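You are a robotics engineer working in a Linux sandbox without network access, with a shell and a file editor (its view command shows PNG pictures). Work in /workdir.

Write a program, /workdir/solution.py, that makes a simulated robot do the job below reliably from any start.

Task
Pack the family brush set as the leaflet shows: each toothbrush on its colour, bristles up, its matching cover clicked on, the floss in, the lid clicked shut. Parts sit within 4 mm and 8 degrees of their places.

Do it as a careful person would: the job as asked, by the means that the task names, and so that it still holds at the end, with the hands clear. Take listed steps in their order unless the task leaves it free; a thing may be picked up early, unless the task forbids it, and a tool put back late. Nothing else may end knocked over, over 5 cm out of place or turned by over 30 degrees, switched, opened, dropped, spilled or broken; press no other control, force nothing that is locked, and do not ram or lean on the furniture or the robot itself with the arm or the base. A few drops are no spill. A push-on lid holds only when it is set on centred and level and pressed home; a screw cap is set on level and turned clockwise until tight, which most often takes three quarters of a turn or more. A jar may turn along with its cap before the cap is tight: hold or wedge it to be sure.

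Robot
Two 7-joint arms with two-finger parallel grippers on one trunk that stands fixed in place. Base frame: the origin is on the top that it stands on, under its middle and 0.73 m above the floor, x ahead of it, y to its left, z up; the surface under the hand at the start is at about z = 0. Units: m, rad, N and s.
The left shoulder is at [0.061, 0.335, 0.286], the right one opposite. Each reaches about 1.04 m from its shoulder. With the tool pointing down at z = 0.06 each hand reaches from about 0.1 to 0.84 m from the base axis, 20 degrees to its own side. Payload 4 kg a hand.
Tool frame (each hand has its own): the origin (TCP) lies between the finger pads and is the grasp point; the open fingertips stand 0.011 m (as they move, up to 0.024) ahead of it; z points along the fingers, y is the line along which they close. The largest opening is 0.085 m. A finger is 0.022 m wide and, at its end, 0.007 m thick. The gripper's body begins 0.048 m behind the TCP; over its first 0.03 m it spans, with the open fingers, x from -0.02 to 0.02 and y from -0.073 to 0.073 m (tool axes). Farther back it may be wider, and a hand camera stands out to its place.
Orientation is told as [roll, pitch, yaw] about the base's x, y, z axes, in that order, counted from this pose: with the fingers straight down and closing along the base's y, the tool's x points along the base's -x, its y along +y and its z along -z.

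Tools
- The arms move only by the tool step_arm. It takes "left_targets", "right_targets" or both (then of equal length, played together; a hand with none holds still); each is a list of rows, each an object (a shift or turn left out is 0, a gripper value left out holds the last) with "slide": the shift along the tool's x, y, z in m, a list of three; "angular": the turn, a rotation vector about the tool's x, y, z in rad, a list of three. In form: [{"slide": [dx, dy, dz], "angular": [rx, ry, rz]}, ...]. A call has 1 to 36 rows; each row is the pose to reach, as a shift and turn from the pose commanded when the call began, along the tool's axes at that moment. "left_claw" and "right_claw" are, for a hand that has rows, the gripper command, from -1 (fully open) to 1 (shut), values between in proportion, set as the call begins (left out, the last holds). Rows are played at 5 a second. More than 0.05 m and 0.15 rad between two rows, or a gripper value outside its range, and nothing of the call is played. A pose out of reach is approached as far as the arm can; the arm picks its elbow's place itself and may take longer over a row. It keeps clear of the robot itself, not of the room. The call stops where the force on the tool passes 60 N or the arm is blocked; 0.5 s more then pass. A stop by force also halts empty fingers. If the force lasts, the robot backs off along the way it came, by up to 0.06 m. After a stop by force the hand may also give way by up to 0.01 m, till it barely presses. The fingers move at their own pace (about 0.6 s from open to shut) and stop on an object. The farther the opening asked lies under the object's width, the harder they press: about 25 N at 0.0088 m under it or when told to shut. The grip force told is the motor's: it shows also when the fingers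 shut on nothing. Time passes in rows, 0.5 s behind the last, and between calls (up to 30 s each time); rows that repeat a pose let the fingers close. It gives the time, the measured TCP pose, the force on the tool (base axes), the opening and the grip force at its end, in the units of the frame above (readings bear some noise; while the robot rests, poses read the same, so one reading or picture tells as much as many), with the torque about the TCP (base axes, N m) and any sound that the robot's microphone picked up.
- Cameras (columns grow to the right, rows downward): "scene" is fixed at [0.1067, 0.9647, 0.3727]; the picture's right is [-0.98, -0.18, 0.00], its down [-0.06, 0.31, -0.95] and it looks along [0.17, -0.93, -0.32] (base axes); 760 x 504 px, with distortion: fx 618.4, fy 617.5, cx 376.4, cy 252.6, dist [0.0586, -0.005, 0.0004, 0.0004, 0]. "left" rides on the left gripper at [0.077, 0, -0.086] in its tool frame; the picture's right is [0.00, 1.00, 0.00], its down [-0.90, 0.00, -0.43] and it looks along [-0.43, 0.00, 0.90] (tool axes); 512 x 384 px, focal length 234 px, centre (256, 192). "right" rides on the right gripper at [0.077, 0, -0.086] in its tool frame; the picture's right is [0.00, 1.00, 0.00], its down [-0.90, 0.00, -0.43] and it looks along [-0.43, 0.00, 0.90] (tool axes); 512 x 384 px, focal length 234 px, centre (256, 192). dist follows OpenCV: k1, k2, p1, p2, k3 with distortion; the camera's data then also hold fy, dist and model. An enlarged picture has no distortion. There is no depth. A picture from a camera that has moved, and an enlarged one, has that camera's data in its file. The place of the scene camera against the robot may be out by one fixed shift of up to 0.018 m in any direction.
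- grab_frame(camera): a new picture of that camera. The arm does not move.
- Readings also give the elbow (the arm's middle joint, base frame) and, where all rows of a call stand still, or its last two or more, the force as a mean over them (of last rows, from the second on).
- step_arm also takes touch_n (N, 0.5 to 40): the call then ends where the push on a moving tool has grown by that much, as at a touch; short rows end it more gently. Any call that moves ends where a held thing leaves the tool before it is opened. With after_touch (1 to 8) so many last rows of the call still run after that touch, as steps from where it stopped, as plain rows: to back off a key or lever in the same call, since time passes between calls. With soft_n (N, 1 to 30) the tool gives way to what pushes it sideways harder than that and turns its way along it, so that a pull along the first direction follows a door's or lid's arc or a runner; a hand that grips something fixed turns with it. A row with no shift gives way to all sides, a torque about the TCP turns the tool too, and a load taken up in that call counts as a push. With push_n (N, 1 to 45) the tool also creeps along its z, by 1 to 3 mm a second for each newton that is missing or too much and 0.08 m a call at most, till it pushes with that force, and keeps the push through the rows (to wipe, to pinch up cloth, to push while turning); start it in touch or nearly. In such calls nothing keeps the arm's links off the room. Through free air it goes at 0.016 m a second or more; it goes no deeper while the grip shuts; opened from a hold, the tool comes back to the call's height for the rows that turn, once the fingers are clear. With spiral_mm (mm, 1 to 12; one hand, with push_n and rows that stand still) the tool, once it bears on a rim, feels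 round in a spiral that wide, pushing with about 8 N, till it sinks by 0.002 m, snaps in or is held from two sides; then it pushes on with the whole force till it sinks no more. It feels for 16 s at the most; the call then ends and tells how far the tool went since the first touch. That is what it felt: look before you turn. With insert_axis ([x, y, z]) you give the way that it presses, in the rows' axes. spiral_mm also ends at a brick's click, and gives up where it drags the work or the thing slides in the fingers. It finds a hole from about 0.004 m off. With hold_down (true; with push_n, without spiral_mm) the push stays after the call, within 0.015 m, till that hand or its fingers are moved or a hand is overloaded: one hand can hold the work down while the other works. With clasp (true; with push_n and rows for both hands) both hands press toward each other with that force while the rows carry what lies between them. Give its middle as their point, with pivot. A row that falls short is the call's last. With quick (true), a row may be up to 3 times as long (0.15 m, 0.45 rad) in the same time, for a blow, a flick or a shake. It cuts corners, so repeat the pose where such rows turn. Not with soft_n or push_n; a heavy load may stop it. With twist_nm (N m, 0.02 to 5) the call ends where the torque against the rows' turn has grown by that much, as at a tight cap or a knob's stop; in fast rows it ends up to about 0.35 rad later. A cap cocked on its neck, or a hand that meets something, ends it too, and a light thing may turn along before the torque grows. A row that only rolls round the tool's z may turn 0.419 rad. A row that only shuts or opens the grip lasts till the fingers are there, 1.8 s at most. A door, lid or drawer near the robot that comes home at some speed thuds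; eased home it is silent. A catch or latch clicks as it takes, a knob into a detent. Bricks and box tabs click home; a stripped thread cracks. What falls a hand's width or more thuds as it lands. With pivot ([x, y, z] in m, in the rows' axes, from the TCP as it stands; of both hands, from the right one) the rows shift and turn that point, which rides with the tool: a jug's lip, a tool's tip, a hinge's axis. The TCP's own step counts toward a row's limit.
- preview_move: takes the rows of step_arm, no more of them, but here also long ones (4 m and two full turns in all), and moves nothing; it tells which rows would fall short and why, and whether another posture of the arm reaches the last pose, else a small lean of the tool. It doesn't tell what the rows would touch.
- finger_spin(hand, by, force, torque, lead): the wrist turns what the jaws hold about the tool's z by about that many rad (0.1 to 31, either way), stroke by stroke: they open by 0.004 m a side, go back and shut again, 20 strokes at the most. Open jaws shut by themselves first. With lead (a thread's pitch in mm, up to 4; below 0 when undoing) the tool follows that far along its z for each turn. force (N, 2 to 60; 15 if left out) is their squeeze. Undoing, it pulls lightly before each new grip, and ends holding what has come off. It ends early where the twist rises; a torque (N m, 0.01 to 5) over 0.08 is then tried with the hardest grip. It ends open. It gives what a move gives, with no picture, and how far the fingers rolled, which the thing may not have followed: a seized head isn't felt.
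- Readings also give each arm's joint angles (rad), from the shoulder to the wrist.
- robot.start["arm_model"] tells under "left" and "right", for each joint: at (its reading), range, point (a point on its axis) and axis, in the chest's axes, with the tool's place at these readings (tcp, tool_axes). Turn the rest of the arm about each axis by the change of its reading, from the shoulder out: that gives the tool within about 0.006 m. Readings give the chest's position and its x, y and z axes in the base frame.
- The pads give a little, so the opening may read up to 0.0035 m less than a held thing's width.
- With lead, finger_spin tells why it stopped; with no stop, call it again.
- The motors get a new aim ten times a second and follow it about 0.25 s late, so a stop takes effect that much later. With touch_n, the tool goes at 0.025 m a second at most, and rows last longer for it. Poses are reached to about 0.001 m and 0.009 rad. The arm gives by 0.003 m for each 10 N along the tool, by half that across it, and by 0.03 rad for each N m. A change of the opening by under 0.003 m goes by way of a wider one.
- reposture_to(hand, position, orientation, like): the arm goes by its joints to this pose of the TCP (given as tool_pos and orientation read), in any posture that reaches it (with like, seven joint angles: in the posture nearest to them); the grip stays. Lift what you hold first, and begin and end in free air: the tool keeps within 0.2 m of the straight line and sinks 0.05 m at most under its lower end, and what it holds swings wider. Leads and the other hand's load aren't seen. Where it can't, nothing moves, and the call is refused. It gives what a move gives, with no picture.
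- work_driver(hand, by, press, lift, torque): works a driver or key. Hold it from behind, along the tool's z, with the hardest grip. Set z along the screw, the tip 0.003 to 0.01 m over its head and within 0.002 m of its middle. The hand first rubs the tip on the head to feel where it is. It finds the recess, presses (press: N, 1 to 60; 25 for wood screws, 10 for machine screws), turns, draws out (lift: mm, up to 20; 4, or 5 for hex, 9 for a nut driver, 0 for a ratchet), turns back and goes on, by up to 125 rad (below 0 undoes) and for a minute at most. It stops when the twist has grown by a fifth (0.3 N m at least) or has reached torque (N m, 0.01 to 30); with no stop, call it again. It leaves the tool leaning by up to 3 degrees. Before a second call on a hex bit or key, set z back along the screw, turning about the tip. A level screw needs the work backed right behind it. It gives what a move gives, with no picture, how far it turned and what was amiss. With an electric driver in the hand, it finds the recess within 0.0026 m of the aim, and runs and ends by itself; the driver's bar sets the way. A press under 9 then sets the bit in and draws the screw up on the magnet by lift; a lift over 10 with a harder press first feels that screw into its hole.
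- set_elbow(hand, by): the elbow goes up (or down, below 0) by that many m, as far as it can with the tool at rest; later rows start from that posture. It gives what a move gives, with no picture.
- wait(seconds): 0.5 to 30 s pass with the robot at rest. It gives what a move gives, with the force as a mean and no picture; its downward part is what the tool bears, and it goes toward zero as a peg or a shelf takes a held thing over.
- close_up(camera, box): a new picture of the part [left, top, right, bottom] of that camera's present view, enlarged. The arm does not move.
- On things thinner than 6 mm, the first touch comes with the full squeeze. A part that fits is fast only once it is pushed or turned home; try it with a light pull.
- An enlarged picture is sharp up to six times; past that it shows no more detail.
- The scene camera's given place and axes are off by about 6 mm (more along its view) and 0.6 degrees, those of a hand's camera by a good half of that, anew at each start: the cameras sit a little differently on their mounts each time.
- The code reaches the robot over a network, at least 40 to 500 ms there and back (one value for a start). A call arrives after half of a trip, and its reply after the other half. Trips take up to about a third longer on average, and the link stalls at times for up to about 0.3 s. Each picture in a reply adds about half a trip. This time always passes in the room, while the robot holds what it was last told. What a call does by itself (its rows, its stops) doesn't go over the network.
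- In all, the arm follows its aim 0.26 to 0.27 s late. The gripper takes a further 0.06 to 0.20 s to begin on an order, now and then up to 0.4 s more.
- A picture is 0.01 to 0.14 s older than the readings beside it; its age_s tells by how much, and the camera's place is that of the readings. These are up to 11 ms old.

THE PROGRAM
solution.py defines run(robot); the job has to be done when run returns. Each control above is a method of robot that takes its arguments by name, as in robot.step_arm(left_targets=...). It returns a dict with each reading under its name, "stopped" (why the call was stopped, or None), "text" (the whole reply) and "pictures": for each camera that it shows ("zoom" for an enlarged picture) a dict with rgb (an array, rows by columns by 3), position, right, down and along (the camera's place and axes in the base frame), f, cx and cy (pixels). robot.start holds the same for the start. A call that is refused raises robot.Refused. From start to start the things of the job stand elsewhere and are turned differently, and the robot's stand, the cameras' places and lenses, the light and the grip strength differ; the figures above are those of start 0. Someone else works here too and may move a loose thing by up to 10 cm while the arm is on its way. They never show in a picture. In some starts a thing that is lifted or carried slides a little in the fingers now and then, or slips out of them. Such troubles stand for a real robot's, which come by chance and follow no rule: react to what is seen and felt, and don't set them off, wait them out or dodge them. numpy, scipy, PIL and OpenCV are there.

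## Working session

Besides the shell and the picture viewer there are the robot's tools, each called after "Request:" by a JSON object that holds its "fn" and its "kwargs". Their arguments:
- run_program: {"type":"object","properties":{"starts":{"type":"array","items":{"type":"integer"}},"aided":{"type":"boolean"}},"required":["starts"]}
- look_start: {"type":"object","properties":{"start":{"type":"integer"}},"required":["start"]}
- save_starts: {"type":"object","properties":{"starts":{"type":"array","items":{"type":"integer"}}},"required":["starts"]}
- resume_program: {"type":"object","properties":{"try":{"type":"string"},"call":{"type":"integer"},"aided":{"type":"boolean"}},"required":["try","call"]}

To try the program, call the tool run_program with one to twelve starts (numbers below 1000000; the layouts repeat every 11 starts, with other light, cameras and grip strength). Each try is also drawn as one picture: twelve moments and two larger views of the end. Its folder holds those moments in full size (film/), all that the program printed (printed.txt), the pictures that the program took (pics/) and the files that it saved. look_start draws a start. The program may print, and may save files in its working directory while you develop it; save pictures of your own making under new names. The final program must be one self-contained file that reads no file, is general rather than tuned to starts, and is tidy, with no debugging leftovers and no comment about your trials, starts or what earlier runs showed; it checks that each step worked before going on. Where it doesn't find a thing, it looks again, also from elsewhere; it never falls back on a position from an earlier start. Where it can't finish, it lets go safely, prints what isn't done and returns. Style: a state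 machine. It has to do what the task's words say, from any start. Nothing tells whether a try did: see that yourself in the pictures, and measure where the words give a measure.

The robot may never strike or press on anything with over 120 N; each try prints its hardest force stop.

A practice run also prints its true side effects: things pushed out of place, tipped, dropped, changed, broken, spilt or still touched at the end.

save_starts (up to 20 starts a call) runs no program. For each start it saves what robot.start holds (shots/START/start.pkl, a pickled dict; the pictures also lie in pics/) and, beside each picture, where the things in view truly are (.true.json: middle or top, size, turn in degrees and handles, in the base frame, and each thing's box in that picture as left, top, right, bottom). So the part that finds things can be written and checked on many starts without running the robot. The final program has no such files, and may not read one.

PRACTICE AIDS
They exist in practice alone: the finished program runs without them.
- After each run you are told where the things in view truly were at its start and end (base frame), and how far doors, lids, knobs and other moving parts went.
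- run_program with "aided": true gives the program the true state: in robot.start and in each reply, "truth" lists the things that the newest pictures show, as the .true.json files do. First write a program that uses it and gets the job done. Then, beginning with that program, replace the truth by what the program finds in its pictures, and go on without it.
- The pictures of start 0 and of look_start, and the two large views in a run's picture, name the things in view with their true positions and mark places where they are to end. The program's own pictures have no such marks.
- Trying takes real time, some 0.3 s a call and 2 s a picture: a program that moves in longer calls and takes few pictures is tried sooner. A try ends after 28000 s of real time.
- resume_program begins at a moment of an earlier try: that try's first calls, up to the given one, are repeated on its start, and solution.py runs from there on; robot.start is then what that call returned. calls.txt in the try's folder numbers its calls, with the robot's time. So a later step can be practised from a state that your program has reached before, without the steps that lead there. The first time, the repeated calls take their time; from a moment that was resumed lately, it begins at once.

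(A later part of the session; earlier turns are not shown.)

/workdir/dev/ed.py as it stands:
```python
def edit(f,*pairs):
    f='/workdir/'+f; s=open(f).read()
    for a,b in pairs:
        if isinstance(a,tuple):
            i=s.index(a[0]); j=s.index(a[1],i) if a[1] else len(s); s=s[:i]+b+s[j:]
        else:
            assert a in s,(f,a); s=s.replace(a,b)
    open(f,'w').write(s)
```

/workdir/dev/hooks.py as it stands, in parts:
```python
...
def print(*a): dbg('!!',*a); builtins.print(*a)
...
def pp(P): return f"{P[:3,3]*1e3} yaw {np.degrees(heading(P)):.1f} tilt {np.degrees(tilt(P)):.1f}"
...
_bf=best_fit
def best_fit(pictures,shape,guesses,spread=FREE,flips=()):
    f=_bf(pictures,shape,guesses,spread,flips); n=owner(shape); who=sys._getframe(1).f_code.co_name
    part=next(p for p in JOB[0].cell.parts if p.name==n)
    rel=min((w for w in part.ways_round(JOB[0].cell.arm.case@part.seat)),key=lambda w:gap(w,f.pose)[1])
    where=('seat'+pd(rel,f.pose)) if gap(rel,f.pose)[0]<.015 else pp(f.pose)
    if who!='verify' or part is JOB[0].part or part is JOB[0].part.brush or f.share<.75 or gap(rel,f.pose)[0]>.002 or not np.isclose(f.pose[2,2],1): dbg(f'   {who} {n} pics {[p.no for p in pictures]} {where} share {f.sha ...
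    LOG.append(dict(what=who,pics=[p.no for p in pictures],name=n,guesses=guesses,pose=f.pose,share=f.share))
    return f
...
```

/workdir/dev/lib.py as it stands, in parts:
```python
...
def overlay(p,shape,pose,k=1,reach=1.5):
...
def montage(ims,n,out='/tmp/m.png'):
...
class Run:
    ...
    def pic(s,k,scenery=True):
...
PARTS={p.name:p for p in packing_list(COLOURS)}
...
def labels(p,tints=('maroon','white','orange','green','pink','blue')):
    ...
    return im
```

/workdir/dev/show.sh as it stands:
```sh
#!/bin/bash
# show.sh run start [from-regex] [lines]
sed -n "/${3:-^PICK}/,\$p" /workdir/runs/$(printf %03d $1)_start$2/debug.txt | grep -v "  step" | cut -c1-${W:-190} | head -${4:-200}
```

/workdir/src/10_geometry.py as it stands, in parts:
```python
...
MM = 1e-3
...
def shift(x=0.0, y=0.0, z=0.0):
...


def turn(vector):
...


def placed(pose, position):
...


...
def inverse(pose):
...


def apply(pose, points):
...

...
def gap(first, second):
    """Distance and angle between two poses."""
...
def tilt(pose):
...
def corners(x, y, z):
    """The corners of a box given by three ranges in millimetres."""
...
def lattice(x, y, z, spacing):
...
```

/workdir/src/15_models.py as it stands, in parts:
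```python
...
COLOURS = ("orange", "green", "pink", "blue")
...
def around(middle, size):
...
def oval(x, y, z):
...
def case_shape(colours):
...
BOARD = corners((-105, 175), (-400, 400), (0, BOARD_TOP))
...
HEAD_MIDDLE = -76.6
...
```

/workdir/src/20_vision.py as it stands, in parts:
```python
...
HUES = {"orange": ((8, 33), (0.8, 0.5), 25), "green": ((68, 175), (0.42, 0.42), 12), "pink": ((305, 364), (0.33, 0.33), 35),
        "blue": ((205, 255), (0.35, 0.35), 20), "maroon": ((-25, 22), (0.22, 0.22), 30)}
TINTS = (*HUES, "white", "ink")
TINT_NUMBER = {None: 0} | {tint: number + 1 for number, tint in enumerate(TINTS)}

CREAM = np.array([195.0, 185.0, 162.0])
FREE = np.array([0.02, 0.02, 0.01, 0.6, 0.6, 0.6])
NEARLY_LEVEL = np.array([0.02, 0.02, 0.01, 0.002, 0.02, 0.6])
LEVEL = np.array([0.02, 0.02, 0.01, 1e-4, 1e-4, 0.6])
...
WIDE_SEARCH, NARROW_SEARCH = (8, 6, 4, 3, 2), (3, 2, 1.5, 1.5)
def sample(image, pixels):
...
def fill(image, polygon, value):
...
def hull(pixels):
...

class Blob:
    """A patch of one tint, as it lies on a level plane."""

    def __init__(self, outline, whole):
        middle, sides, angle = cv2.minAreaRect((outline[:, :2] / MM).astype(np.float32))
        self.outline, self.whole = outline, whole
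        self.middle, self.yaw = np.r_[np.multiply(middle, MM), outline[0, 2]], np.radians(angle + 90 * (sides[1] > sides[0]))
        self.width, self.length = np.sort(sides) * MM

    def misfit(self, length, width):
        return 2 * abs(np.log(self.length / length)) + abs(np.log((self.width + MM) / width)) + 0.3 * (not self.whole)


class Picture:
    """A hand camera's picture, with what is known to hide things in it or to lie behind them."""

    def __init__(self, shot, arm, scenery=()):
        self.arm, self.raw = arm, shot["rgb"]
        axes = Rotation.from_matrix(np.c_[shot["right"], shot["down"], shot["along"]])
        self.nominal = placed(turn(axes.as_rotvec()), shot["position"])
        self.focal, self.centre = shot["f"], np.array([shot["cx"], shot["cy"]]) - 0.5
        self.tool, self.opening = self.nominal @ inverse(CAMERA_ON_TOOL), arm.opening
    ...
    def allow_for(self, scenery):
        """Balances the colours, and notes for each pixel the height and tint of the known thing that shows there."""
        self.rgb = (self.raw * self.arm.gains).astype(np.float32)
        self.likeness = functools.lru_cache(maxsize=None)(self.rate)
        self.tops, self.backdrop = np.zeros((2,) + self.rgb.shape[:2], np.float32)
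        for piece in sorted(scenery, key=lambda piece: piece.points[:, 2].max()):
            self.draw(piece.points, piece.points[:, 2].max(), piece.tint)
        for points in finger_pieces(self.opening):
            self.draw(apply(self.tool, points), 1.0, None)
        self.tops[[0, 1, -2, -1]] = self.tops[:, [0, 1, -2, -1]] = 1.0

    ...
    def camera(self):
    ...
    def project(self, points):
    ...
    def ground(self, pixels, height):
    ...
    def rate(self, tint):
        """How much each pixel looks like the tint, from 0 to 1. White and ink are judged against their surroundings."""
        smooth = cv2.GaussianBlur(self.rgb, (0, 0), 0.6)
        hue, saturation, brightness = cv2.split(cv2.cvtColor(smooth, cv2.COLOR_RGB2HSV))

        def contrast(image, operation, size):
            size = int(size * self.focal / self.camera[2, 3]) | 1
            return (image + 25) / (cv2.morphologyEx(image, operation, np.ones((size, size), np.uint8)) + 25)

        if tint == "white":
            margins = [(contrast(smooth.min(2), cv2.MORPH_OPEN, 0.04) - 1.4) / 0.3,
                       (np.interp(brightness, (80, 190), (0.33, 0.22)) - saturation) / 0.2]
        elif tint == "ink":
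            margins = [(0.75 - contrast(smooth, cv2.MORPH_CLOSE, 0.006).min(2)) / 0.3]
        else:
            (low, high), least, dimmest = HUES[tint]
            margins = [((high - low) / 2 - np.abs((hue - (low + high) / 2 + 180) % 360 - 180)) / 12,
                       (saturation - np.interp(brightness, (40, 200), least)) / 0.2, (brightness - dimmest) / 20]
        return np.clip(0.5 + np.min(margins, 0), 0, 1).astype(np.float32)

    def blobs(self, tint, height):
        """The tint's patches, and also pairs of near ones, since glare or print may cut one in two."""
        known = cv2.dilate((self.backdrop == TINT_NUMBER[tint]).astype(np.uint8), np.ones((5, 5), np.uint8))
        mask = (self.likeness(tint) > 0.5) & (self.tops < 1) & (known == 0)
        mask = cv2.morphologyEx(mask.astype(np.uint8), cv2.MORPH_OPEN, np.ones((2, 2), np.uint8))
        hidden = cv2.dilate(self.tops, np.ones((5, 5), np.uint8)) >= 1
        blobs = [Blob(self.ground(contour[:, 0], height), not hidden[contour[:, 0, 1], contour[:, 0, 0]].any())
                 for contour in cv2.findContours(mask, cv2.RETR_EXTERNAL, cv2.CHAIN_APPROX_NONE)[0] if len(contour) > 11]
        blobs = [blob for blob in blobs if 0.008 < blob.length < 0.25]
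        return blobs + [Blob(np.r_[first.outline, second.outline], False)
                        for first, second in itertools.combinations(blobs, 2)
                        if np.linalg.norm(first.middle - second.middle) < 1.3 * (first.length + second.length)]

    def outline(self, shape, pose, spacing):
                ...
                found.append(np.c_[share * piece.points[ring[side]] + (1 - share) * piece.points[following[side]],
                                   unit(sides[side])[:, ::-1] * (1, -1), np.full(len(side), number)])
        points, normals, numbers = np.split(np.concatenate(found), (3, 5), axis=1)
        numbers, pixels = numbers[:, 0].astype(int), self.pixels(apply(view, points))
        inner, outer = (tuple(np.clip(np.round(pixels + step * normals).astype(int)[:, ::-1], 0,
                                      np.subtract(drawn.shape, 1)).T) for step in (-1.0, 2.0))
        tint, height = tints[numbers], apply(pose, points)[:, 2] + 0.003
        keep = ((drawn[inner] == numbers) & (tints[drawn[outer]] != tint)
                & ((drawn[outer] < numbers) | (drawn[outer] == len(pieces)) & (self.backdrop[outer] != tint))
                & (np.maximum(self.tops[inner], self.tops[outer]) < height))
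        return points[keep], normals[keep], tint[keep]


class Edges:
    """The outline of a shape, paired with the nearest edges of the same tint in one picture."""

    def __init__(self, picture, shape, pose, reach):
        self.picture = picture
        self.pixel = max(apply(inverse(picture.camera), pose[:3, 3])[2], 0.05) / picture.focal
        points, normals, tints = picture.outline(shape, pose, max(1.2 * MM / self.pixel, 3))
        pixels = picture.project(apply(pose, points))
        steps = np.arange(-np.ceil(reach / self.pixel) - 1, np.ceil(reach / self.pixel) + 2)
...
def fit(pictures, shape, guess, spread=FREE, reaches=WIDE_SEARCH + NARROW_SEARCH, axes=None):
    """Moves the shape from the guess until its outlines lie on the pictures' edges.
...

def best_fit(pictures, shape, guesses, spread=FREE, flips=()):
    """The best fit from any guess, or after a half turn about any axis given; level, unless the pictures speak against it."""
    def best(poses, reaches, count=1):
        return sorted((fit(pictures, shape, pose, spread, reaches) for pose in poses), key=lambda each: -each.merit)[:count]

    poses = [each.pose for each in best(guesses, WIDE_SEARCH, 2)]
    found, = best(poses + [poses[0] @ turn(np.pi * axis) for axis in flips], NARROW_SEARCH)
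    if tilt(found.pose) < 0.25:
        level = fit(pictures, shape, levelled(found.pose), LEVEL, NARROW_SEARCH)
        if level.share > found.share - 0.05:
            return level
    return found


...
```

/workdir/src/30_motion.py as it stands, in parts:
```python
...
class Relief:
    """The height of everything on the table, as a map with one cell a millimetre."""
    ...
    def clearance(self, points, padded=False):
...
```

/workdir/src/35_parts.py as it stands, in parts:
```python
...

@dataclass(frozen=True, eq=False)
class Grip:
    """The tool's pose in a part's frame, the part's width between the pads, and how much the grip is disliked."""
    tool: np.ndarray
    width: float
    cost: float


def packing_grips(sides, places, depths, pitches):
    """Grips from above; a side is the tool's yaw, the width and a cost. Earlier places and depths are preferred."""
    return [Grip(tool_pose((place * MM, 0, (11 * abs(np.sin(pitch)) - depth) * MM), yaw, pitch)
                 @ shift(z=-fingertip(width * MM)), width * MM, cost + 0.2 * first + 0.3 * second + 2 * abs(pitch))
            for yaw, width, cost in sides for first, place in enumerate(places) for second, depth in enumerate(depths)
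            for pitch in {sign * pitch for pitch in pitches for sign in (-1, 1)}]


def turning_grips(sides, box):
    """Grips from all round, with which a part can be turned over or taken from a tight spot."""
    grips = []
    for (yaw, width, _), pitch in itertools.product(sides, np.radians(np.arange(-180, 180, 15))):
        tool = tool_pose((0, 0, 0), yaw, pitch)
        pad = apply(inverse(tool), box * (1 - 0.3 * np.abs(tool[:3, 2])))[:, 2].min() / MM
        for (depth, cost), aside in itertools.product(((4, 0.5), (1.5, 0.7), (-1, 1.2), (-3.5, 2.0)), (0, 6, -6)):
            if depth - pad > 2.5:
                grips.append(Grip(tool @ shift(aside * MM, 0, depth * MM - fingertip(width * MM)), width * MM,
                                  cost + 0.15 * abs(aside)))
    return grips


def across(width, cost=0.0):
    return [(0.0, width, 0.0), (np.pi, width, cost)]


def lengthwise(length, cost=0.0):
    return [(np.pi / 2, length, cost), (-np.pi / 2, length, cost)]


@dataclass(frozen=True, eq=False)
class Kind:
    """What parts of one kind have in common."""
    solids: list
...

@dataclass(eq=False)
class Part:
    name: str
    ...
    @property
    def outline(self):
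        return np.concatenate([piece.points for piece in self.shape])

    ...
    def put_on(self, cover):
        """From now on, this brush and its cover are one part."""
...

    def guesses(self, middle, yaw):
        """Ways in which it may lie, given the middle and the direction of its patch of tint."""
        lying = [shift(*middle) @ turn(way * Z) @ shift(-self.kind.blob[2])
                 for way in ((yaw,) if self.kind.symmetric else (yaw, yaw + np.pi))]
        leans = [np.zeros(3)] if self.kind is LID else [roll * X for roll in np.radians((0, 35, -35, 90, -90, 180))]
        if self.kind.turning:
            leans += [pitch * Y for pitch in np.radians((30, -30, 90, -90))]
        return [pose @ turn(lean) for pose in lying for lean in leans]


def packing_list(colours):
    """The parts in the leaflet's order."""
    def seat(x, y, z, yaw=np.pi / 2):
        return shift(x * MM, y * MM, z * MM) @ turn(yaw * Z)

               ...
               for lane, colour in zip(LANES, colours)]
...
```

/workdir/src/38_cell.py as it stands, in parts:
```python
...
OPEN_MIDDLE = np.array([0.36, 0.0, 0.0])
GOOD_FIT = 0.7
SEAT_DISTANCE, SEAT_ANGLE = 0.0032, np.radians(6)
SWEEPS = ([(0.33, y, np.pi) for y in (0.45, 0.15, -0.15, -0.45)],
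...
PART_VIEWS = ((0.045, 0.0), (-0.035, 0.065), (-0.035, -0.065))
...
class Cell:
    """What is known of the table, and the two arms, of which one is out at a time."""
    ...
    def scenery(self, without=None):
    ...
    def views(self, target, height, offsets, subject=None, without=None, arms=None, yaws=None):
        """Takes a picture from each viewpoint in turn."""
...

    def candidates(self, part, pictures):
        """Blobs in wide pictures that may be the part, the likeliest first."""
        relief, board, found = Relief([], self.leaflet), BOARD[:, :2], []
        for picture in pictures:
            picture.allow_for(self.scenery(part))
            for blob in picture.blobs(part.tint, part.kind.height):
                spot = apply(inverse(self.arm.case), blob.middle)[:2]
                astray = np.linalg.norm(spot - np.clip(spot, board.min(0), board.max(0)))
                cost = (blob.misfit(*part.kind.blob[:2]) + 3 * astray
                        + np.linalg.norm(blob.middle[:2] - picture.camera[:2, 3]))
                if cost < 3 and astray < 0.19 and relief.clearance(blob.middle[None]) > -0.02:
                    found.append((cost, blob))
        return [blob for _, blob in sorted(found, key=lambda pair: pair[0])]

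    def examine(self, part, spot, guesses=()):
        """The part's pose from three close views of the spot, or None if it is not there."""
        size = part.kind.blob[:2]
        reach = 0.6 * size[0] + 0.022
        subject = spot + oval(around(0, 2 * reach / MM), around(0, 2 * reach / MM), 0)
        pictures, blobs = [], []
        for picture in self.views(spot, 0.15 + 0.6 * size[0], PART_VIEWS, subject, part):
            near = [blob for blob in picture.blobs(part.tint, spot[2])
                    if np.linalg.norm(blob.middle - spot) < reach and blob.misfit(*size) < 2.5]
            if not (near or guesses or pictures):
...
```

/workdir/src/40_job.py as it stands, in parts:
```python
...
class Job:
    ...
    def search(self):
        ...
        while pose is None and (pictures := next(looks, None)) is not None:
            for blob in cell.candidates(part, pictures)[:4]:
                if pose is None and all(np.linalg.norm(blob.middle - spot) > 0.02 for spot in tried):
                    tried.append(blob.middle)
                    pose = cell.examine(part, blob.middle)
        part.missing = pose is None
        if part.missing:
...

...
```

```bash
cd /workdir && cp -r src /tmp/src_018 && cat > /tmp/e.py <<'E'
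from ed import edit
edit('src/20_vision.py',
(('class Blob:','class Picture:'),''),
('''            margins = [(contrast(smooth.min(2), cv2.MORPH_OPEN, 0.04) - 1.4) / 0.3,
''','''            greenness = smooth @ (-0.5, 1, -0.5) / (brightness + 10)
            margins = [(contrast(smooth.min(2), cv2.MORPH_OPEN, 0.04) - 1.4) / 0.3, (0.065 - greenness) / 0.06,
'''),
(('    def blobs(','    def outline('),'''    def news(self, tint):
        """The likeness to the tint, wherever no known thing accounts for it."""
        known = cv2.dilate((self.backdrop == TINT_NUMBER[tint]).astype(np.uint8), np.ones((5, 5), np.uint8))
        return self.likeness(tint) * ((self.tops < 1) & (known == 0))

    def stencil(self, points, middle, cell):
        """Weights on a level grid about the middle: positive in the points' silhouette, negative in a band around it."""
        polygon = (self.ground(self.project(middle + points), middle[2]) - middle)[:, :2] / cell
        band = int(np.ceil(0.004 / cell))
        half = int(np.abs(polygon).max()) + band + 2
        inside = np.zeros((2 * half + 1,) * 2, np.float32)
        fill(inside, polygon[hull(polygon)] + half, 1.0)
        outside = cv2.dilate(inside, np.ones((2 * band + 1,) * 2, np.uint8)) - inside
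        return inside / inside.sum() - outside / outside.sum()

'''),
('''class Edges:''','''def matches(pictures, tint, box, lean, middle, reach, rises=(0.0,)):
    """Poses about the middle in which the leaning box covers the tint and has none around it, the best score first."""
    length = np.ptp(box[:, 0])
    cell = max(length / 60, reach / 160, 0.0012)
    steps = np.arange(-reach, reach, cell)
    plane = np.stack(np.broadcast_arrays(steps, steps[:, None], 0.0), -1)
    news, poses, scores = [picture.news(tint) for picture in pictures], [], []
    for centre in (middle + rise * Z for rise in rises):
        maps = [sample(image, picture.project(centre + plane)) for image, picture in zip(news, pictures)]
        for yaw in np.arange(0, np.pi, min(0.012 / length, 0.26)):
            attitude = turn(yaw * Z) @ turn(lean)
            poses.append(placed(attitude, centre) @ shift(*-box.mean(0)))
            stencils = [picture.stencil(apply(attitude, box - box.mean(0)), centre, cell) for picture in pictures]
            scores.append(np.mean([cv2.filter2D(image, -1, stencil, borderType=cv2.BORDER_CONSTANT)
                                   for image, stencil in zip(maps, stencils)], 0))
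    best, choice = np.max(scores, 0), np.argmax(scores, 0)
    peaks = np.argwhere((best == cv2.dilate(best, np.ones((int(0.04 / cell) | 1,) * 2, np.uint8))) & (best > 0.15))
    return sorted(((best[peak], shift(*plane[peak]) @ poses[choice[peak]]) for peak in map(tuple, peaks)),
                  key=lambda match: -match[0])


class Edges:'''),
(('def best_fit','    if tilt(found.pose)'),'''def best_fit(pictures, shape, guesses, spread=FREE):
    """The best fit from any of the guesses; exactly level, unless the pictures speak against that."""
    def best(poses, reaches, count):
        return sorted((fit(pictures, shape, pose, spread, reaches) for pose in poses), key=lambda each: -each.merit)[:count]

    found, = best([each.pose for each in best(guesses, WIDE_SEARCH, 3)], NARROW_SEARCH, 1)
'''))
edit('src/35_parts.py',
(('@dataclass(frozen=True, eq=False)\nclass Kind','@dataclass(eq=False)\nclass Part'),'''@dataclass(frozen=True, eq=False)
class Kind:
    """What parts of one kind have in common."""
    solids: list
    patch: np.ndarray   # the box in which it shows its tint
    height: float       # of that box, while the part lies about
    leans: list         # how it may lie, apart from half turns
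    grips: list
    turning: list
    entry: float        # how far above its seat it may first touch something
    top: tuple          # where along it, and how high above its middle, fingertips can press on it
    force: float        # with which it is seated
    clicks: bool = False
    symmetric: bool = False

    @functools.cached_property
    def points(self):
        box = self.solids[0]
        return lattice(*zip(box.min(0), box.max(0)), 0.008)

    @property
    def presses(self):
        return packing_grips(across(0), self.top[:1], (-self.top[1],), (0, 0.1, 0.2, 0.3))


COVER_BOX, FLOSS_BOX, LID_HANDLE = (corners(*(around(0, side) for side in size))
                                    for size in ((36, 19, 13.5), (48, 28, 18), (70, 16, 14)))
COVER_ON_BRUSH = shift(HEAD_MIDDLE * MM, 0, 1.6 * MM)
ROLLS = [roll * X for roll in np.radians((0, 35, -35, 90))]
TUMBLES = ROLLS + [pitch * Y for pitch in np.radians((30, -30, 90))]

BRUSH = Kind([corners((-90, 91), around(0, 12.6), around(0, 11))], corners((-63, 91), around(0, 9), (-4, 2)), 0.024, ROLLS,
             packing_grips(across(12, 0.6), (5, 16, -5, 27, 38), (8, 6, 4, 2.5), (0, 0.15, 0.3, 0.45, 0.6, 0.75)), [],
             entry=0.013, top=(14, 2.3), force=6)
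COVERED_BRUSH = replace(BRUSH, solids=[*BRUSH.solids, apply(COVER_ON_BRUSH, COVER_BOX)],
                        patch=corners((-95, 91), around(0, 11), (-4, 2)), top=(HEAD_MIDDLE, 8.35))
COVER = Kind([COVER_BOX], COVER_BOX, 0.017, TUMBLES,
             packing_grips(across(19), (0, 4, -4), (-1.5, -2.5), (0, 0.1, 0.2, 0.3)),
             turning_grips(across(19) + lengthwise(36), COVER_BOX),
             entry=0.011, top=(0, 6.75), force=20, clicks=True, symmetric=True)
FLOSS = Kind([FLOSS_BOX], FLOSS_BOX * 0.93, 0.019, TUMBLES,
             packing_grips(across(28) + lengthwise(48, 0.3), (0,), (2, -0.5), (0, 0.15, 0.3)),
             turning_grips(across(28) + lengthwise(48), FLOSS_BOX), entry=0.008, top=(0, 9), force=6)
LID = Kind([corners(around(0, 209), around(0, 175), (-36, -7)), LID_HANDLE], LID_HANDLE * 0.93, 0.046, ROLLS[:1],
           packing_grips(across(16), (0,), (5,), (0, 0.1, 0.2, 0.3)), [],
           entry=0.02, top=(0, 6.85), force=30, clicks=True, symmetric=True)


'''),
(('    def guesses(','def packing_list'),'''    def locate(self, pictures, spot, reach, guesses):
        """Fits its shape, from the guesses and from the poses near the spot that suit its silhouette best."""
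        kind, middle = self.kind, self.kind.patch.mean(0)
        suited = sorted((match for lean in kind.leans
                         for match in matches(pictures, self.tint, kind.patch, lean, spot, reach, (-0.01, 0.0, 0.01))[:1]),
                        key=lambda match: -match[0])
        flips = [shift(*middle) @ turn(np.pi * axis) @ shift(*-middle) for axis in (X, Y, Z) if kind is not LID]
        guesses = [*guesses, *(pose @ flip for _, pose in suited[:4] for flip in (np.eye(4), *flips))]
        return best_fit(pictures, self.shape, guesses, NEARLY_LEVEL if kind is LID else FREE) if guesses else None


'''))
edit('src/38_cell.py',
(('    def candidates(','    def seat('),'''    def candidates(self, part, pictures):
        """Spots at which wide pictures may show the part, the likeliest first."""
        kind, relief, board, found = part.kind, self.relief(), BOARD[:, :2], []
        for picture in pictures:
            picture.allow_for(self.scenery(part))
            foot = np.r_[picture.camera[:2, 3], kind.height]
            for score, pose in matches([picture], part.tint, kind.patch, kind.leans[0], foot, 0.4):
                spot = apply(inverse(self.arm.case), pose[:3, 3])[:2]
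                astray = np.linalg.norm(spot - np.clip(spot, board.min(0), board.max(0)))
                if astray < 0.19 and relief.clearance(pose[None, :3, 3]) > -0.04:
                    found.append((astray + 0.5 * np.linalg.norm(pose[:3, 3] - foot) - score, pose[:3, 3]))
        return [spot for _, spot in sorted(found, key=lambda pair: pair[0])]

    def examine(self, part, spot, guesses=()):
        """The part's pose from three close views of the spot, or None if it is not there."""
        spot, length = np.r_[spot[:2], part.kind.height], np.ptp(part.kind.patch[:, 0])
        reach = 0.6 * length + 0.025
        subject = spot + oval(around(0, 2 * reach / MM), around(0, 2 * reach / MM), 0)
        pictures = list(self.views(spot, 0.15 + 0.6 * length, PART_VIEWS, subject, part))
        found = part.locate(pictures, spot, reach, guesses) if pictures else None
        return found.pose if found and found.share > GOOD_FIT else None

'''))
edit('src/40_job.py',
('''            for blob in cell.candidates(part, pictures)[:4]:
                if pose is None and all(np.linalg.norm(blob.middle - spot) > 0.02 for spot in tried):
                    tried.append(blob.middle)
                    pose = cell.examine(part, blob.middle)
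''','''            for spot in cell.candidates(part, pictures)[:4]:
                if pose is None and all(np.linalg.norm(spot - other) > 0.02 for other in tried):
                    tried.append(spot)
                    pose = cell.examine(part, spot)
'''))
edit('dev/hooks.py',
('''def best_fit(pictures,shape,guesses,spread=FREE,flips=()):
    f=_bf(pictures,shape,guesses,spread,flips);''','''def best_fit(pictures,shape,guesses,spread=FREE):
    f=_bf(pictures,shape,guesses,spread);'''),
("who=sys._getframe(1).f_code.co_name\n    part=","who=sys._getframe(1).f_code.co_name.replace('locate','examine')\n    part="))
E
./py /tmp/e.py && cat >> dev/lib.py <<'E'
def part_of(name):
    P={p.name:p for p in packing_list(COLOURS)}
    if name.startswith('covered'):
        c=name.split()[1]; P[c+' brush'].put_on(P[c+' cover']); return P[c+' brush']
    return P[name]
def true_of(pics,name):
    name=name.replace('covered ',''); key={'floss':'floss dispenser','lid':'brush case lid'}.get(name,name.replace('brush','toothbrush').replace('cover','head cover'))
    for p in pics:
        for t in p.truth or []:
            if t['name']==key: return t
E
cat > /tmp/t1.py <<'E'
from lib import *
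rng=np.random.default_rng(0)
n=int(sys.argv[1]); bad=0; tot=0; T=0
for st in map(int,sys.argv[2:]):
    r=Run(n,st)
    for l in [l for l in r.log if l['what']=='examine']:
        ps=[r.pic(k) for k in l['pics']]; part=part_of(l['name']); t=true_of(ps,l['name'])
        if not t: continue
        c=np.array(t['centre']); mid=np.mean([p.ground(np.array([[256,192.]]),part.kind.height)[0] for p in ps],0)
        reach=.6*np.ptp(part.kind.patch[:,0])+.025
        if np.linalg.norm(mid[:2]-c[:2])>reach*.7: continue
        t0=time.time(); f=part.locate(ps,mid,reach,[]); T+=time.time()-t0; tot+=1
        ok=f and np.linalg.norm((f.pose[:3,3]-c)[:2])<.003 and abs(np.degrees(tilt(f.pose))-t['tilt'])<8 and f.share>.75
        if not ok or f.share<l['share']-.04 or l['share']<.7: print(n,st,l['name'],l['pics'][0],'OK ' if ok else 'BAD',f and pp(f.pose),f and round(f.share,2),'was',round(l['share'],2),c*1e3,t['yaw'],t['tilt'])
print(tot,T/tot)
E
(./py /tmp/t1.py 18 0 2 4 6 8 > /tmp/o1 2>&1 &) ; ./py /tmp/t1.py 18 1 3 5 7 9 10; sleep 20; cat /tmp/o1
```

```text
18 3 pink brush 24 BAD [363.78 228.6   22.36] yaw 90.0 tilt 179.0 0.93 was 0.93 [365. 229.  26.] -90.0 0
18 3 blue brush 27 BAD [263.81 228.82  23.03] yaw 90.1 tilt 178.8 0.95 was 0.95 [265. 229.  26.] -90.0 0
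18 5 green brush 21 BAD [215.33 329.42  23.43] yaw 89.9 tilt 177.4 0.86 was 0.91 [215. 329.  26.] -90.0 0
18 5 floss 110 BAD [250.88  82.21   8.97] yaw -149.3 tilt 82.1 0.35 was 0.77 [213.  70.  23.] -90.0 0
18 7 green brush 20 BAD [165.29 378.38  22.87] yaw 90.0 tilt 177.0 0.87 was 0.92 [165. 379.  26.] -90.0 0
18 9 lid 106 BAD [273.93 170.02  48.33] yaw 89.7 tilt 0.0 0.74 was 0.74 [275. 170.  36.] -90.0 0
18 10 floss 41 OK  [172.96 471.12  18.94] yaw 106.9 tilt 0.0 0.84 was 0.57 [172. 471.  19.] 107.0 0
18 10 floss 109 OK  [173.09 471.01  19.36] yaw 106.9 tilt 0.0 0.84 was 0.6 [172. 471.  19.] 107.0 0
18 10 floss 142 OK  [173.   471.14  18.8 ] yaw 106.9 tilt 0.0 0.83 was 0.58 [172. 471.  19.] 107.0 0
81 1.9345531964007718
18 0 blue cover 98 BAD [369.4    6.93  18.31] yaw -1.2 tilt 79.4 0.78 was 0.8 [370.   9.  20.] -1.0 90
18 2 lid 111 BAD [274.96 -29.29  48.66] yaw 90.3 tilt 0.0 0.71 was 0.7 [276. -30.  36.] 90.0 0
18 4 lid 99 BAD [273.83  68.52  48.18] yaw 90.4 tilt 0.0 0.74 was 0.74 [275.  70.  36.] -90.0 0
18 6 blue brush 27 BAD [264.79 228.33  23.08] yaw 90.0 tilt 178.8 0.95 was 0.93 [265. 229.  26.] -90.0 0
18 6 blue cover 96 OK  [477.4   -0.93  18.68] yaw -71.1 tilt 90.0 0.84 was 0.35 [478.   0.  18.] 29.0 90
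18 6 blue cover 112 OK  [477.55  -0.93  18.44] yaw -41.6 tilt 90.1 0.83 was 0.31 [478.   0.  18.] 29.0 90
18 6 blue cover 130 OK  [478.49  -0.2   17.43] yaw -103.9 tilt 89.9 0.91 was 0.37 [478.   0.  18.] 29.0 90
18 8 floss 42 OK  [460.62 149.5   16.02] yaw -103.5 tilt 22.3 0.97 was 0.13 [461. 148.  16.] -103.0 22
18 8 floss 121 BAD [239.28  89.94  16.61] yaw 88.7 tilt 109.7 0.54 was 0.88 [215.  70.  23.] -89.0 0
71 1.876726298265054
```

```bash
cd /workdir && cat > /tmp/a.py <<'E'
from lib import *
ims=[];lab=[]
for st,k,name in ((2,111,'lid'),(2,112,'lid'),(4,100,'lid'),(0,98,'blue cover'),(0,99,'blue cover'),(5,110,'floss')):
    r=Run(18,st)
    p=r.pic(k); l=[l for l in r.log if k in l['pics']][0]
    ims.append(overlay(p,PARTS[name].shape,l['pose'])); lab.append(labels(p,(PARTS[name].tint,)))
sm=lambda i: cv2.resize(i,None,fx=.8,fy=.8,interpolation=cv2.INTER_AREA)
montage([sm(i) for i in ims[:3]+lab[:3]+ims[3:]],3)
E
./py /tmp/a.py; grep -h "examine lid.*seat" runs/018*/debug.txt | cut -c1-150
```

```text
   examine lid pics [114, 115, 116] seat[-0.7  1.1 -0.4] rot [ 0.  -0.  -0.2] share 0.84/295 TRUE [274. 169.  36.] yaw 90.0 tilt 0
   examine lid pics [111, 112, 113] seat[-0.2  0.2 -1.1] rot [-0.  -0.   0.2] share 0.70/386 TRUE [276. -30.  36.] yaw 90.0 tilt 0
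   examine lid pics [122, 123, 124] seat[-0.5 -0.9 -0.8] rot [0. 0. 0.] share 0.83/358 TRUE [274. -30.  36.] yaw 90.0 tilt 0
   examine lid pics [99, 100, 101] seat[-0.3  0.6 -1.1] rot [-0.  -0.   0.4] share 0.74/311 TRUE [275.  70.  36.] yaw -90.0 tilt 0
   examine lid pics [127, 128, 129] seat[ 0.5 -0.1  0.4] rot [-0.   0.   0.5] share 0.80/415 TRUE [275.  69.  36.] yaw -90.0 tilt 0
   examine lid pics [115, 116, 117] seat[-0.3  1.  -1.1] rot [ 0.   0.  -0.1] share 0.77/298 TRUE [224. 120.  36.] yaw 90.0 tilt 0
   examine lid pics [129, 130, 131] seat[-0.1  0.3  0.6] rot [-0.   0.  -0.2] share 0.84/344 TRUE [275.  70.  36.] yaw 90.0 tilt 0
   examine lid pics [106, 107, 108] seat[ 0.1 -0.7 -0.8] rot [ 0.  -0.  -0.3] share 0.74/298 TRUE [275. 170.  36.] yaw -90.0 tilt 0
```

View /tmp/m.png

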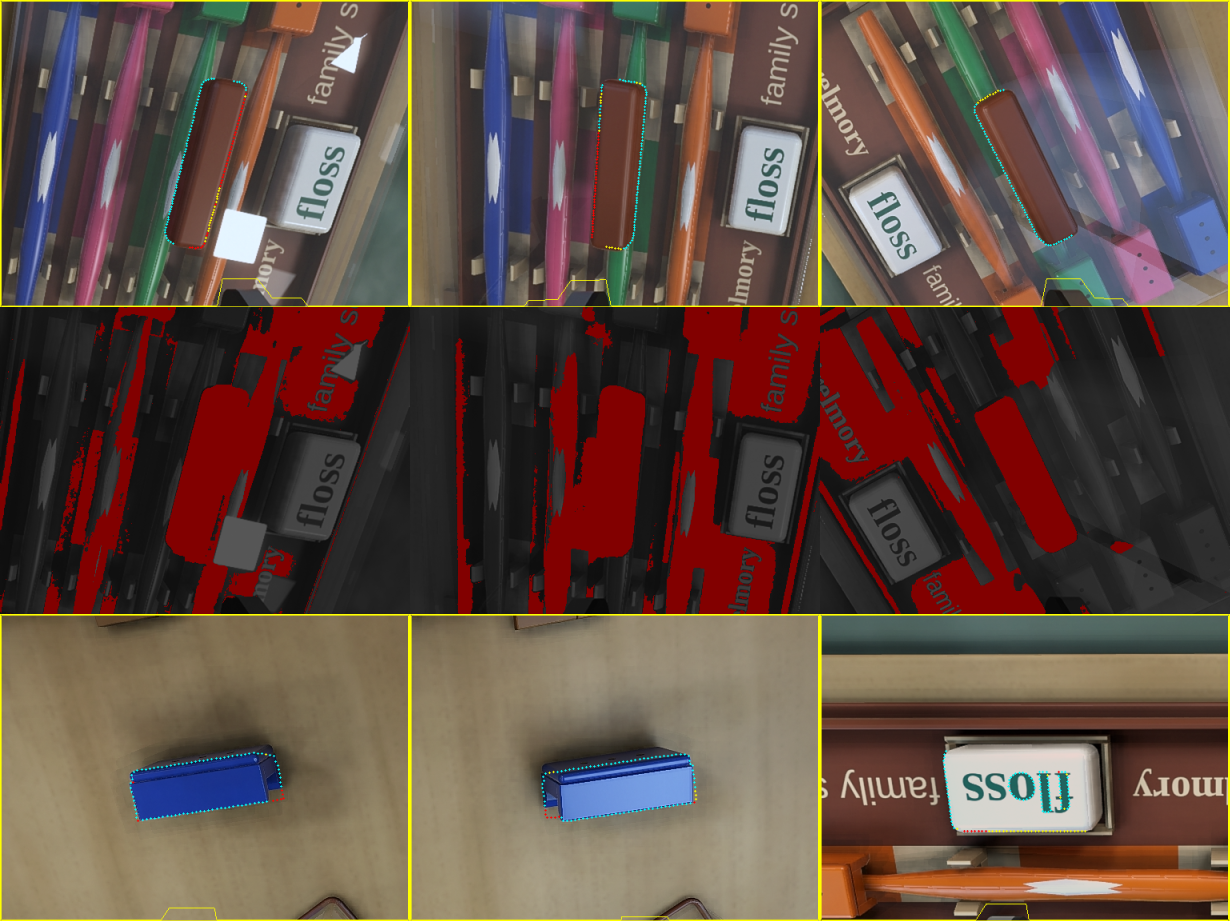

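```bash
cd /workdir && cat > /tmp/a.py <<'E'
from lib import *
sh=PARTS['lid'].shape
for st in range(11):
    r=Run(18,st); H=[];O={'orange':[],'pink':[]}
    for l in [l for l in r.log if l['name']=='lid' and l['share']>.6 and l['what'] in('examine','pick','look_in_hand')]:
        for k in l['pics']:
            p=r.pic(k); h=cv2.cvtColor(cv2.GaussianBlur(p.rgb,(0,0),.6),cv2.COLOR_RGB2HSV); h[...,0]=(h[...,0]+180)%360-180
            m=np.zeros(h.shape[:2],np.uint8); px=p.project(apply(l['pose'],sh[0].points)); fill(m,px[hull(px)],1)
            H.append(h[(cv2.erode(m,np.ones((5,5),np.uint8))>0)&(p.tops<1)][::7])
            if l['what']=='examine' and gap(l['pose'],r.d['cases']['left'])[0]<.055:
                for t in O: O[t].append(h[(cv2.erode(((p.backdrop==TINT_NUMBER[t])&(p.tops>.02)).astype(np.uint8),np.ones((5,5),np.uint8))>0)&(m==0)][::7])
    f=lambda A:(np.percentile(np.concatenate(A),[3,50,97],axis=0).T*[[1],[100],[1]]).round().astype(int).tolist() if A else ''
    print(st,f(H),'or',f(O['orange']),'pk',f(O['pink']))
r=Run(18,0); ps=[r.pic(k) for k in (98,99,100)]; l=[l for l in r.log if 98 in l['pics']][0]
for fl in (np.zeros(3),X,Y,Z):
    for d in (0,.15,-.15):
        f=fit(ps,PARTS['blue cover'].shape,l['pose']@turn(np.pi*fl)@turn(d*X)); print(fl,d,pp(f.pose),f.pose[:3,2],round(f.share,2),f.merit)
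print(true_of(ps,'blue cover'))
E
./py /tmp/a.py;  W=200 dev/show.sh 18 0 '^PICK blue cover' 40 | grep "examine\|plan\|!!\| pick"
```

```text
0 [[-78, 13, 18], [8, 48, 66], [74, 107, 158]] or  pk 
1 [[-22, 13, 18], [16, 48, 67], [19, 92, 140]] or [[-154, 18, 23], [3, 48, 63], [84, 146, 186]] pk [[-146, -26, 31], [3, 39, 50], [95, 141, 214]]
2 [[-5, 13, 19], [28, 51, 68], [15, 86, 117]] or [[-147, 19, 21], [7, 56, 67], [89, 162, 265]] pk [[-145, -23, -8], [5, 44, 54], [84, 143, 180]]
3 [[-4, 14, 19], [23, 56, 72], [12, 70, 133]] or [[-141, 19, 21], [6, 57, 67], [88, 166, 187]] pk [[-144, -23, -9], [3, 46, 56], [96, 150, 183]]
4 [[-14, 13, 19], [24, 49, 65], [16, 87, 122]] or [[-141, 19, 22], [5, 54, 67], [82, 166, 214]] pk [[-136, -30, -10], [4, 35, 52], [101, 165, 205]]
5 [[-9, 12, 17], [20, 47, 63], [19, 91, 119]] or [[-154, 18, 20], [3, 49, 62], [97, 161, 198]] pk [[-152, -28, -13], [3, 34, 48], [100, 152, 197]]
6 [[-20, 7, 19], [19, 38, 64], [62, 99, 116]] or  pk 
7 [[-86, 10, 17], [12, 45, 67], [17, 90, 121]] or [[-146, 18, 20], [4, 54, 65], [92, 163, 198]] pk [[-146, -27, -8], [3, 42, 51], [98, 153, 207]]
8 [[3, 14, 19], [30, 56, 73], [13, 84, 118]] or [[-143, 19, 21], [4, 55, 67], [110, 173, 208]] pk [[-126, -28, -8], [4, 36, 51], [102, 171, 225]]
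9 [[-6, 14, 18], [16, 53, 68], [22, 85, 151]] or [[-165, 18, 23], [2, 49, 61], [94, 146, 197]] pk [[-154, -25, 45], [2, 34, 48], [99, 146, 206]]
10 [[-14, 9, 19], [20, 41, 62], [63, 104, 125]] or  pk 
[0. 0. 0.] 0 [369.4    8.64  18.27] yaw -1.0 tilt 90.0 [ 0.02  1.   -0.  ] 0.78 167
[0. 0. 0.] 0.15 [369.4    8.65  18.29] yaw -1.0 tilt 90.0 [ 0.02  1.   -0.  ] 0.77 166
[0. 0. 0.] -0.15 [369.41   7.16  19.05] yaw -1.2 tilt 101.0 [ 0.02  0.98 -0.19] 0.79 170
[1. 0. 0.] 0 [369.39   6.7   18.42] yaw -1.2 tilt 77.3 [-0.02 -0.98  0.22] 0.78 166
[1. 0. 0.] 0.15 [369.4    6.93  18.31] yaw -1.2 tilt 79.4 [-0.02 -0.98  0.18] 0.78 169
[1. 0. 0.] -0.15 [369.39   6.7   18.42] yaw -1.2 tilt 77.3 [-0.02 -0.98  0.22] 0.78 166
[0. 1. 0.] 0 [369.39   6.7   18.42] yaw 178.8 tilt 77.3 [-0.02 -0.98  0.22] 0.78 163
[0. 1. 0.] 0.15 [369.39   6.7   18.42] yaw 178.8 tilt 77.3 [-0.02 -0.98  0.22] 0.78 164
[0. 1. 0.] -0.15 [369.39   6.94  18.31] yaw 178.8 tilt 79.5 [-0.02 -0.98  0.18] 0.78 168
[0. 0. 1.] 0 [369.4    8.65  18.27] yaw 179.0 tilt 90.0 [ 0.02  1.   -0.  ] 0.77 164
[0. 0. 1.] 0.15 [369.41   7.16  19.05] yaw 178.8 tilt 101.0 [ 0.02  0.98 -0.19] 0.79 170
[0. 0. 1.] -0.15 [369.4    8.65  18.29] yaw 179.0 tilt 90.0 [ 0.02  1.   -0.  ] 0.78 167
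{'name': 'blue head cover', 'centre': [0.37, 0.009, 0.02], 'size': [0.036, 0.019, 0.013], 'yaw': -1.0, 'tilt': 90, 'foot_top_z': [0.01, 0.029]}
   plan right cost 5.3 grip [  0.  -26.1   0. ] z [-0.0, 1.0, -0.0] x [-0.0, 0.0, 1.0] w 36 open 46 to [329.4 -29.2  20.8] yaw -150.0 tilt 28.0 (5 calls)
   pick blue cover pics [93] [-1.2 -0.   0.3] rot [ 0.  -0.2  0. ] share 1.00/104 TRUE [149. 122.  10.] yaw 140.0 tilt 90 bias [-0.1 -0.3  0. ]
!! Could not set it down, to take it anew (blue cover): stopped in row 2 (right hand): the held thing left the tool; the commanded pose is now the measured one
   examine blue cover pics [94, 95, 96] [291.2  44.4  18.5] yaw -32.2 tilt 89.8 share 0.97/283 TRUE [291.  44.  20.] yaw -32.0 tilt 90
   plan right cost 5.7 grip [  0.  -21.2 -11.9] z [-0.0, 0.97, 0.26] x [0.0, -0.26, 0.97] w 36 open 41 to [370.1   9.8  19.6] yaw 0.0 tilt 90.0 (2 calls)
   pick blue cover pics [97] [0.2 0.  0.1] rot [ 0.   0.2 -0. ] share 0.65/88 TRUE [291.  44.  20.] yaw -32.0 tilt 90 bias [-0.4  0.   0.2]
   examine blue cover pics [98, 99, 100] [369.4   7.2  19.1] yaw -1.2 tilt 101.0 share 0.80/290 TRUE [370.   9.  20.] yaw -1.0 tilt 90
   plan right cost 2.7 grip [  0.  -20.4  11.8] z [-0.0, 0.87, -0.5] x [-0.0, 0.5, 0.87] w 36 open 52 to [370.1   9.8  19.1] yaw -150.0 tilt 15.0 (2 calls)
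   pick blue cover pics [101] [-0.2 -0.   0.3] rot [0.  3.  0.6] share 0.69/112 TRUE [370.   9.  20.] yaw -1.0 tilt 90 bias [ 0.  -0.   1.6]
   examine blue cover pics [102, 103, 104] [368.4  11.7  15.8] yaw 30.4 tilt 0.0 share 0.84/350 TRUE [368.  12.  17.] yaw -149.0 tilt 0
   plan right cost 0.0 grip [ 0.   0.  25.3] z [0.0, 0.0, -1.0] x [1.0, -0.0, 0.0] w 19 open 35 SEAT (2 calls)
   pick blue cover pics [105] [ 0.1  0.2 -0. ] rot [-0. -0.  0.] share 0.79/111 TRUE [368.  12.  17.] yaw -149.0 tilt 0 bias [-0.1  0.1  0.2]
   plan left cost 2.0 grip [-0.   3.1 22.9] z [0.0, -0.15, -0.99] x [-0.0, 0.99, -0.15] w 48 open 64 SEAT (4 calls)
   pick floss pics [111] [-0.1  0.1 -0. ] rot [ 0.  -0.  -0.1] share 0.79/190 TRUE [433. 367.  19.] yaw -70.0 tilt 0 bias [-0.3 -0.9  0.3]
!! Could not put it in its place and press it home (floss): it cannot be made out in the hand
```

```bash
cd /workdir && cat > /tmp/e.py <<'E'
from ed import edit
edit('src/20_vision.py',
(('def best_fit','    if tilt(found.pose)'),'''def best_fit(pictures, shape, guesses, spread=FREE, flips=()):
    """The best fit from any of the guesses, or their flips; exactly level, unless the pictures speak against that."""
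    def best(poses, reaches, count):
        return sorted((fit(pictures, shape, pose, spread, reaches) for pose in poses), key=lambda each: -each.merit)[:count]

    poses = [each.pose for each in best([*guesses, *(pose @ flip for pose in guesses for flip in flips)], WIDE_SEARCH, 3)]
    found, = best(poses + [poses[0] @ flip for flip in flips], NARROW_SEARCH, 1)
'''),
('"maroon": ((-25, 22)','"maroon": ((-18, 22)'),
('''TINT_NUMBER = {None: 0} | {tint: number + 1 for number, tint in enumerate(TINTS)}
''','''TINT_NUMBER = {None: 0} | {tint: number + 1 for number, tint in enumerate(TINTS)}
# Whether a tint may be lost against a backdrop; under the clear lid, orange and pink look much like maroon.
ALIKE = np.array([[tint == backdrop or tint == "maroon" and backdrop in ("orange", "pink") for backdrop in TINT_NUMBER]
                  for tint in TINT_NUMBER])
'''),
("self.tops, self.backdrop = np.zeros((2,) + self.rgb.shape[:2], np.float32)","self.tops, self.backdrop = (np.zeros(self.rgb.shape[:2], kind) for kind in (np.float32, np.uint8))"),
("(self.backdrop == TINT_NUMBER[tint]).astype(np.uint8)","ALIKE[TINT_NUMBER[tint], self.backdrop].astype(np.uint8)"),
("& (self.backdrop[outer] != tint))","& ~ALIKE[tint, self.backdrop[outer]])"))
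edit('src/35_parts.py',
(("        flips = [shift","def packing_list"),'''        if not (guesses := [*guesses, *(pose for _, pose in suited[:4])]):
            return None
        if kind is LID:
            return best_fit(pictures, self.shape, guesses, NEARLY_LEVEL)
        flips = [shift(middle[0]) @ turn(np.pi * axis) @ shift(-middle[0]) for axis in (X, Y, Z)]
        return best_fit(pictures, self.shape, guesses, FREE, flips)


'''))
edit('src/38_cell.py',
('GOOD_FIT = 0.7\n','GOOD_FIT, FAIR_FIT = 0.7, 0.55     # a fair fit will do where it agrees with what was expected\n'),
(("        found = part.locate(","    def seat("),'''        if not pictures or not (found := part.locate(pictures, spot, reach, guesses)):
            return None
        expected = any(np.less(gap(found.pose, guess), (SEAT_DISTANCE, SEAT_ANGLE)).all() for guess in guesses)
        return found.pose if found.share > (FAIR_FIT if expected else GOOD_FIT) else None

'''))
edit('dev/hooks.py',
('''def best_fit(pictures,shape,guesses,spread=FREE):
    f=_bf(pictures,shape,guesses,spread);''','''def best_fit(pictures,shape,guesses,spread=FREE,flips=()):
    f=_bf(pictures,shape,guesses,spread,flips);'''))
E
./py /tmp/e.py; (./py /tmp/t1.py 18 0 2 4 6 8 > /tmp/o1 2>&1 &) ; ./py /tmp/t1.py 18 1 3 5 7 9 10; sleep 10; cat /tmp/o1
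```

```text
18 5 floss 110 BAD [254.14  82.46   8.91] yaw 105.7 tilt 88.6 0.35 was 0.77 [213.  70.  23.] -90.0 0
18 10 floss 41 OK  [172.96 471.12  18.94] yaw 106.9 tilt 0.0 0.84 was 0.57 [172. 471.  19.] 107.0 0
18 10 floss 109 OK  [173.09 471.01  19.36] yaw 106.9 tilt 0.0 0.84 was 0.6 [172. 471.  19.] 107.0 0
18 10 floss 142 OK  [173.   471.14  18.8 ] yaw 106.9 tilt 0.0 0.83 was 0.58 [172. 471.  19.] 107.0 0
81 1.8829089800516765
18 0 blue cover 98 BAD [369.41   7.16  19.05] yaw -1.2 tilt 101.0 0.8 was 0.8 [370.   9.  20.] -1.0 90
18 6 blue cover 96 OK  [477.4   -0.93  18.68] yaw -71.1 tilt 90.0 0.84 was 0.35 [478.   0.  18.] 29.0 90
18 6 blue cover 112 OK  [477.55  -0.93  18.44] yaw -41.6 tilt 90.1 0.83 was 0.31 [478.   0.  18.] 29.0 90
18 6 blue cover 130 OK  [478.49  -0.2   17.43] yaw -103.9 tilt 89.9 0.91 was 0.37 [478.   0.  18.] 29.0 90
18 8 floss 42 OK  [460.62 149.5   16.02] yaw -103.5 tilt 22.3 0.97 was 0.13 [461. 148.  16.] -103.0 22
18 8 floss 121 BAD [239.28  89.94  16.61] yaw 88.7 tilt 109.7 0.54 was 0.88 [215.  70.  23.] -89.0 0
71 2.0608870311522147
```

```bash
cd /workdir && cat > /tmp/t2.py <<'E'
from lib import *
# ranking of candidates in the first sweep
n=int(sys.argv[1])
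for st in map(int,sys.argv[2:]):
    r=Run(n,st); ps=[r.pic(k) for k in range(4)]
    cell=Cell.__new__(Cell); cell.parts=packing_list(COLOURS); cell.case_shape=case_shape(COLOURS)
    class A: pass
    cell.arms=[A(),A()]
    for a,s in zip(cell.arms,(1,-1)): a.shoulder=np.array([.061,.335*s,.286]); a.case=r.d['cases']['left']
    cell.arm=cell.arms[0]; cell.leaflet=cv2.resize(r.d['leaflet'],Relief.SIZE[::-1])
    out=[]; t0=time.time()
    for part in cell.parts:
        L=[l for l in r.log if l['what']=='examine' and l['name']==part.name and l['share']>.72]
        t=true_of(ps,part.name); c=np.array(t['centre']) if t else L[0]['pose'][:3,3]
        C=cell.candidates(part,ps); d=[np.linalg.norm((s-c)[:2]) for s in C]
        k=next((i for i,x in enumerate(d) if x<.035),None)
        out.append(f"{k}/{len(C)}:{d[k]*1e3:.0f}" if k is not None else f'NONE/{len(C)}')
        if L: part.pose=L[0]['pose']
    print(st,' '.join(out),round(time.time()-t0))
E
./py /tmp/t2.py 18 0 1 2 3 4 5 6 7 8 9 10
```

```text
0 0/5:3 0/50:2 0/8:3 0/10:5 0/4:3 0/3:1 0/3:2 0/3:3 0/68:1 0/41:1 8
1 0/13:1 0/11:6 0/8:1 0/3:6 0/3:3 0/2:2 0/3:2 0/3:1 1/56:4 0/32:1 8
2 0/14:1 0/21:2 0/7:2 0/23:4 0/3:2 0/7:2 0/2:6 0/6:8 0/48:2 0/31:1 8
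3 0/35:2 0/37:2 0/4:5 0/19:5 0/8:3 0/3:1 0/4:1 0/3:3 0/66:4 0/25:2 9
4 0/10:2 0/8:3 0/2:5 0/3:6 0/4:3 0/3:1 0/3:3 0/10:3 0/46:5 0/26:2 8
5 0/12:1 0/5:3 0/2:1 0/15:1 0/3:4 0/3:0 0/1:1 0/3:2 3/45:1 0/28:2 8
6 0/31:2 0/16:2 0/4:3 0/53:5 0/3:7 0/3:2 0/2:7 0/2:2 0/50:4 0/44:2 8
7 0/8:2 0/16:2 0/2:2 0/4:2 0/2:2 0/3:1 0/2:1 0/3:1 0/43:1 0/35:1 9
8 0/22:2 0/2:1 0/2:3 0/2:5 0/5:1 0/3:1 0/2:1 0/2:0 0/56:2 0/28:2 10
9 0/4:3 0/5:2 0/5:1 0/29:3 0/3:3 0/2:1 0/2:1 0/2:2 0/60:5 0/21:1 9
10 0/17:3 0/8:2 0/9:1 0/9:3 0/2:1 0/2:4 0/2:2 0/3:1 0/37:4 0/16:0 8
```

```bash
cd /workdir && cat > /tmp/a.py <<'E'
from lib import *
ims=[]
for st in (1,5):
    r=Run(18,st); ps=[r.pic(k) for k in range(4)]
    cell=Cell.__new__(Cell); cell.parts=packing_list(COLOURS); cell.case_shape=case_shape(COLOURS)
    class A: pass
    cell.arms=[A(),A()]
    for a,s in zip(cell.arms,(1,-1)): a.shoulder=np.array([.061,.335*s,.286]); a.case=r.d['cases']['left']
    cell.arm=cell.arms[0]; cell.leaflet=cv2.resize(r.d['leaflet'],Relief.SIZE[::-1])
    for part in cell.parts[:8]: part.pose=[l for l in r.log if l['what']=='examine' and l['name']==part.name and l['share']>.72][0]['pose']
    part=cell.parts[8]; print(np.array(cell.candidates(part,ps)[:5])*1e3)
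    for p in ps[:2]:
        im=overlay(p,None,None); im[p.news('white')>.5]=(255,0,255)
        for s,pose in matches([p],'white',FLOSS.patch,np.zeros(3),np.r_[p.camera[:2,3],.019],.4)[:4]:
            q=p.project(pose[:3,3]).astype(int); cv2.putText(im,f'{s:.2f}',tuple(q.tolist()),0,.6,(0,255,0),2)
        ims.append(im)
montage(ims,2)
E
./py /tmp/a.py
```

```text
[[533.66  76.47  19.  ]
 [ 88.66 228.97  19.  ]
 [521.11  84.55  19.  ]
 [511.65 466.88  19.  ]
 [189.15 471.88  19.  ]]
[[ 527.54 -139.91   19.  ]
 [ 530.04 -139.91   19.  ]
 [ 532.54 -139.91   19.  ]
 [ 161.78  241.37   19.  ]
 [ 165.04  232.59   19.  ]]
```

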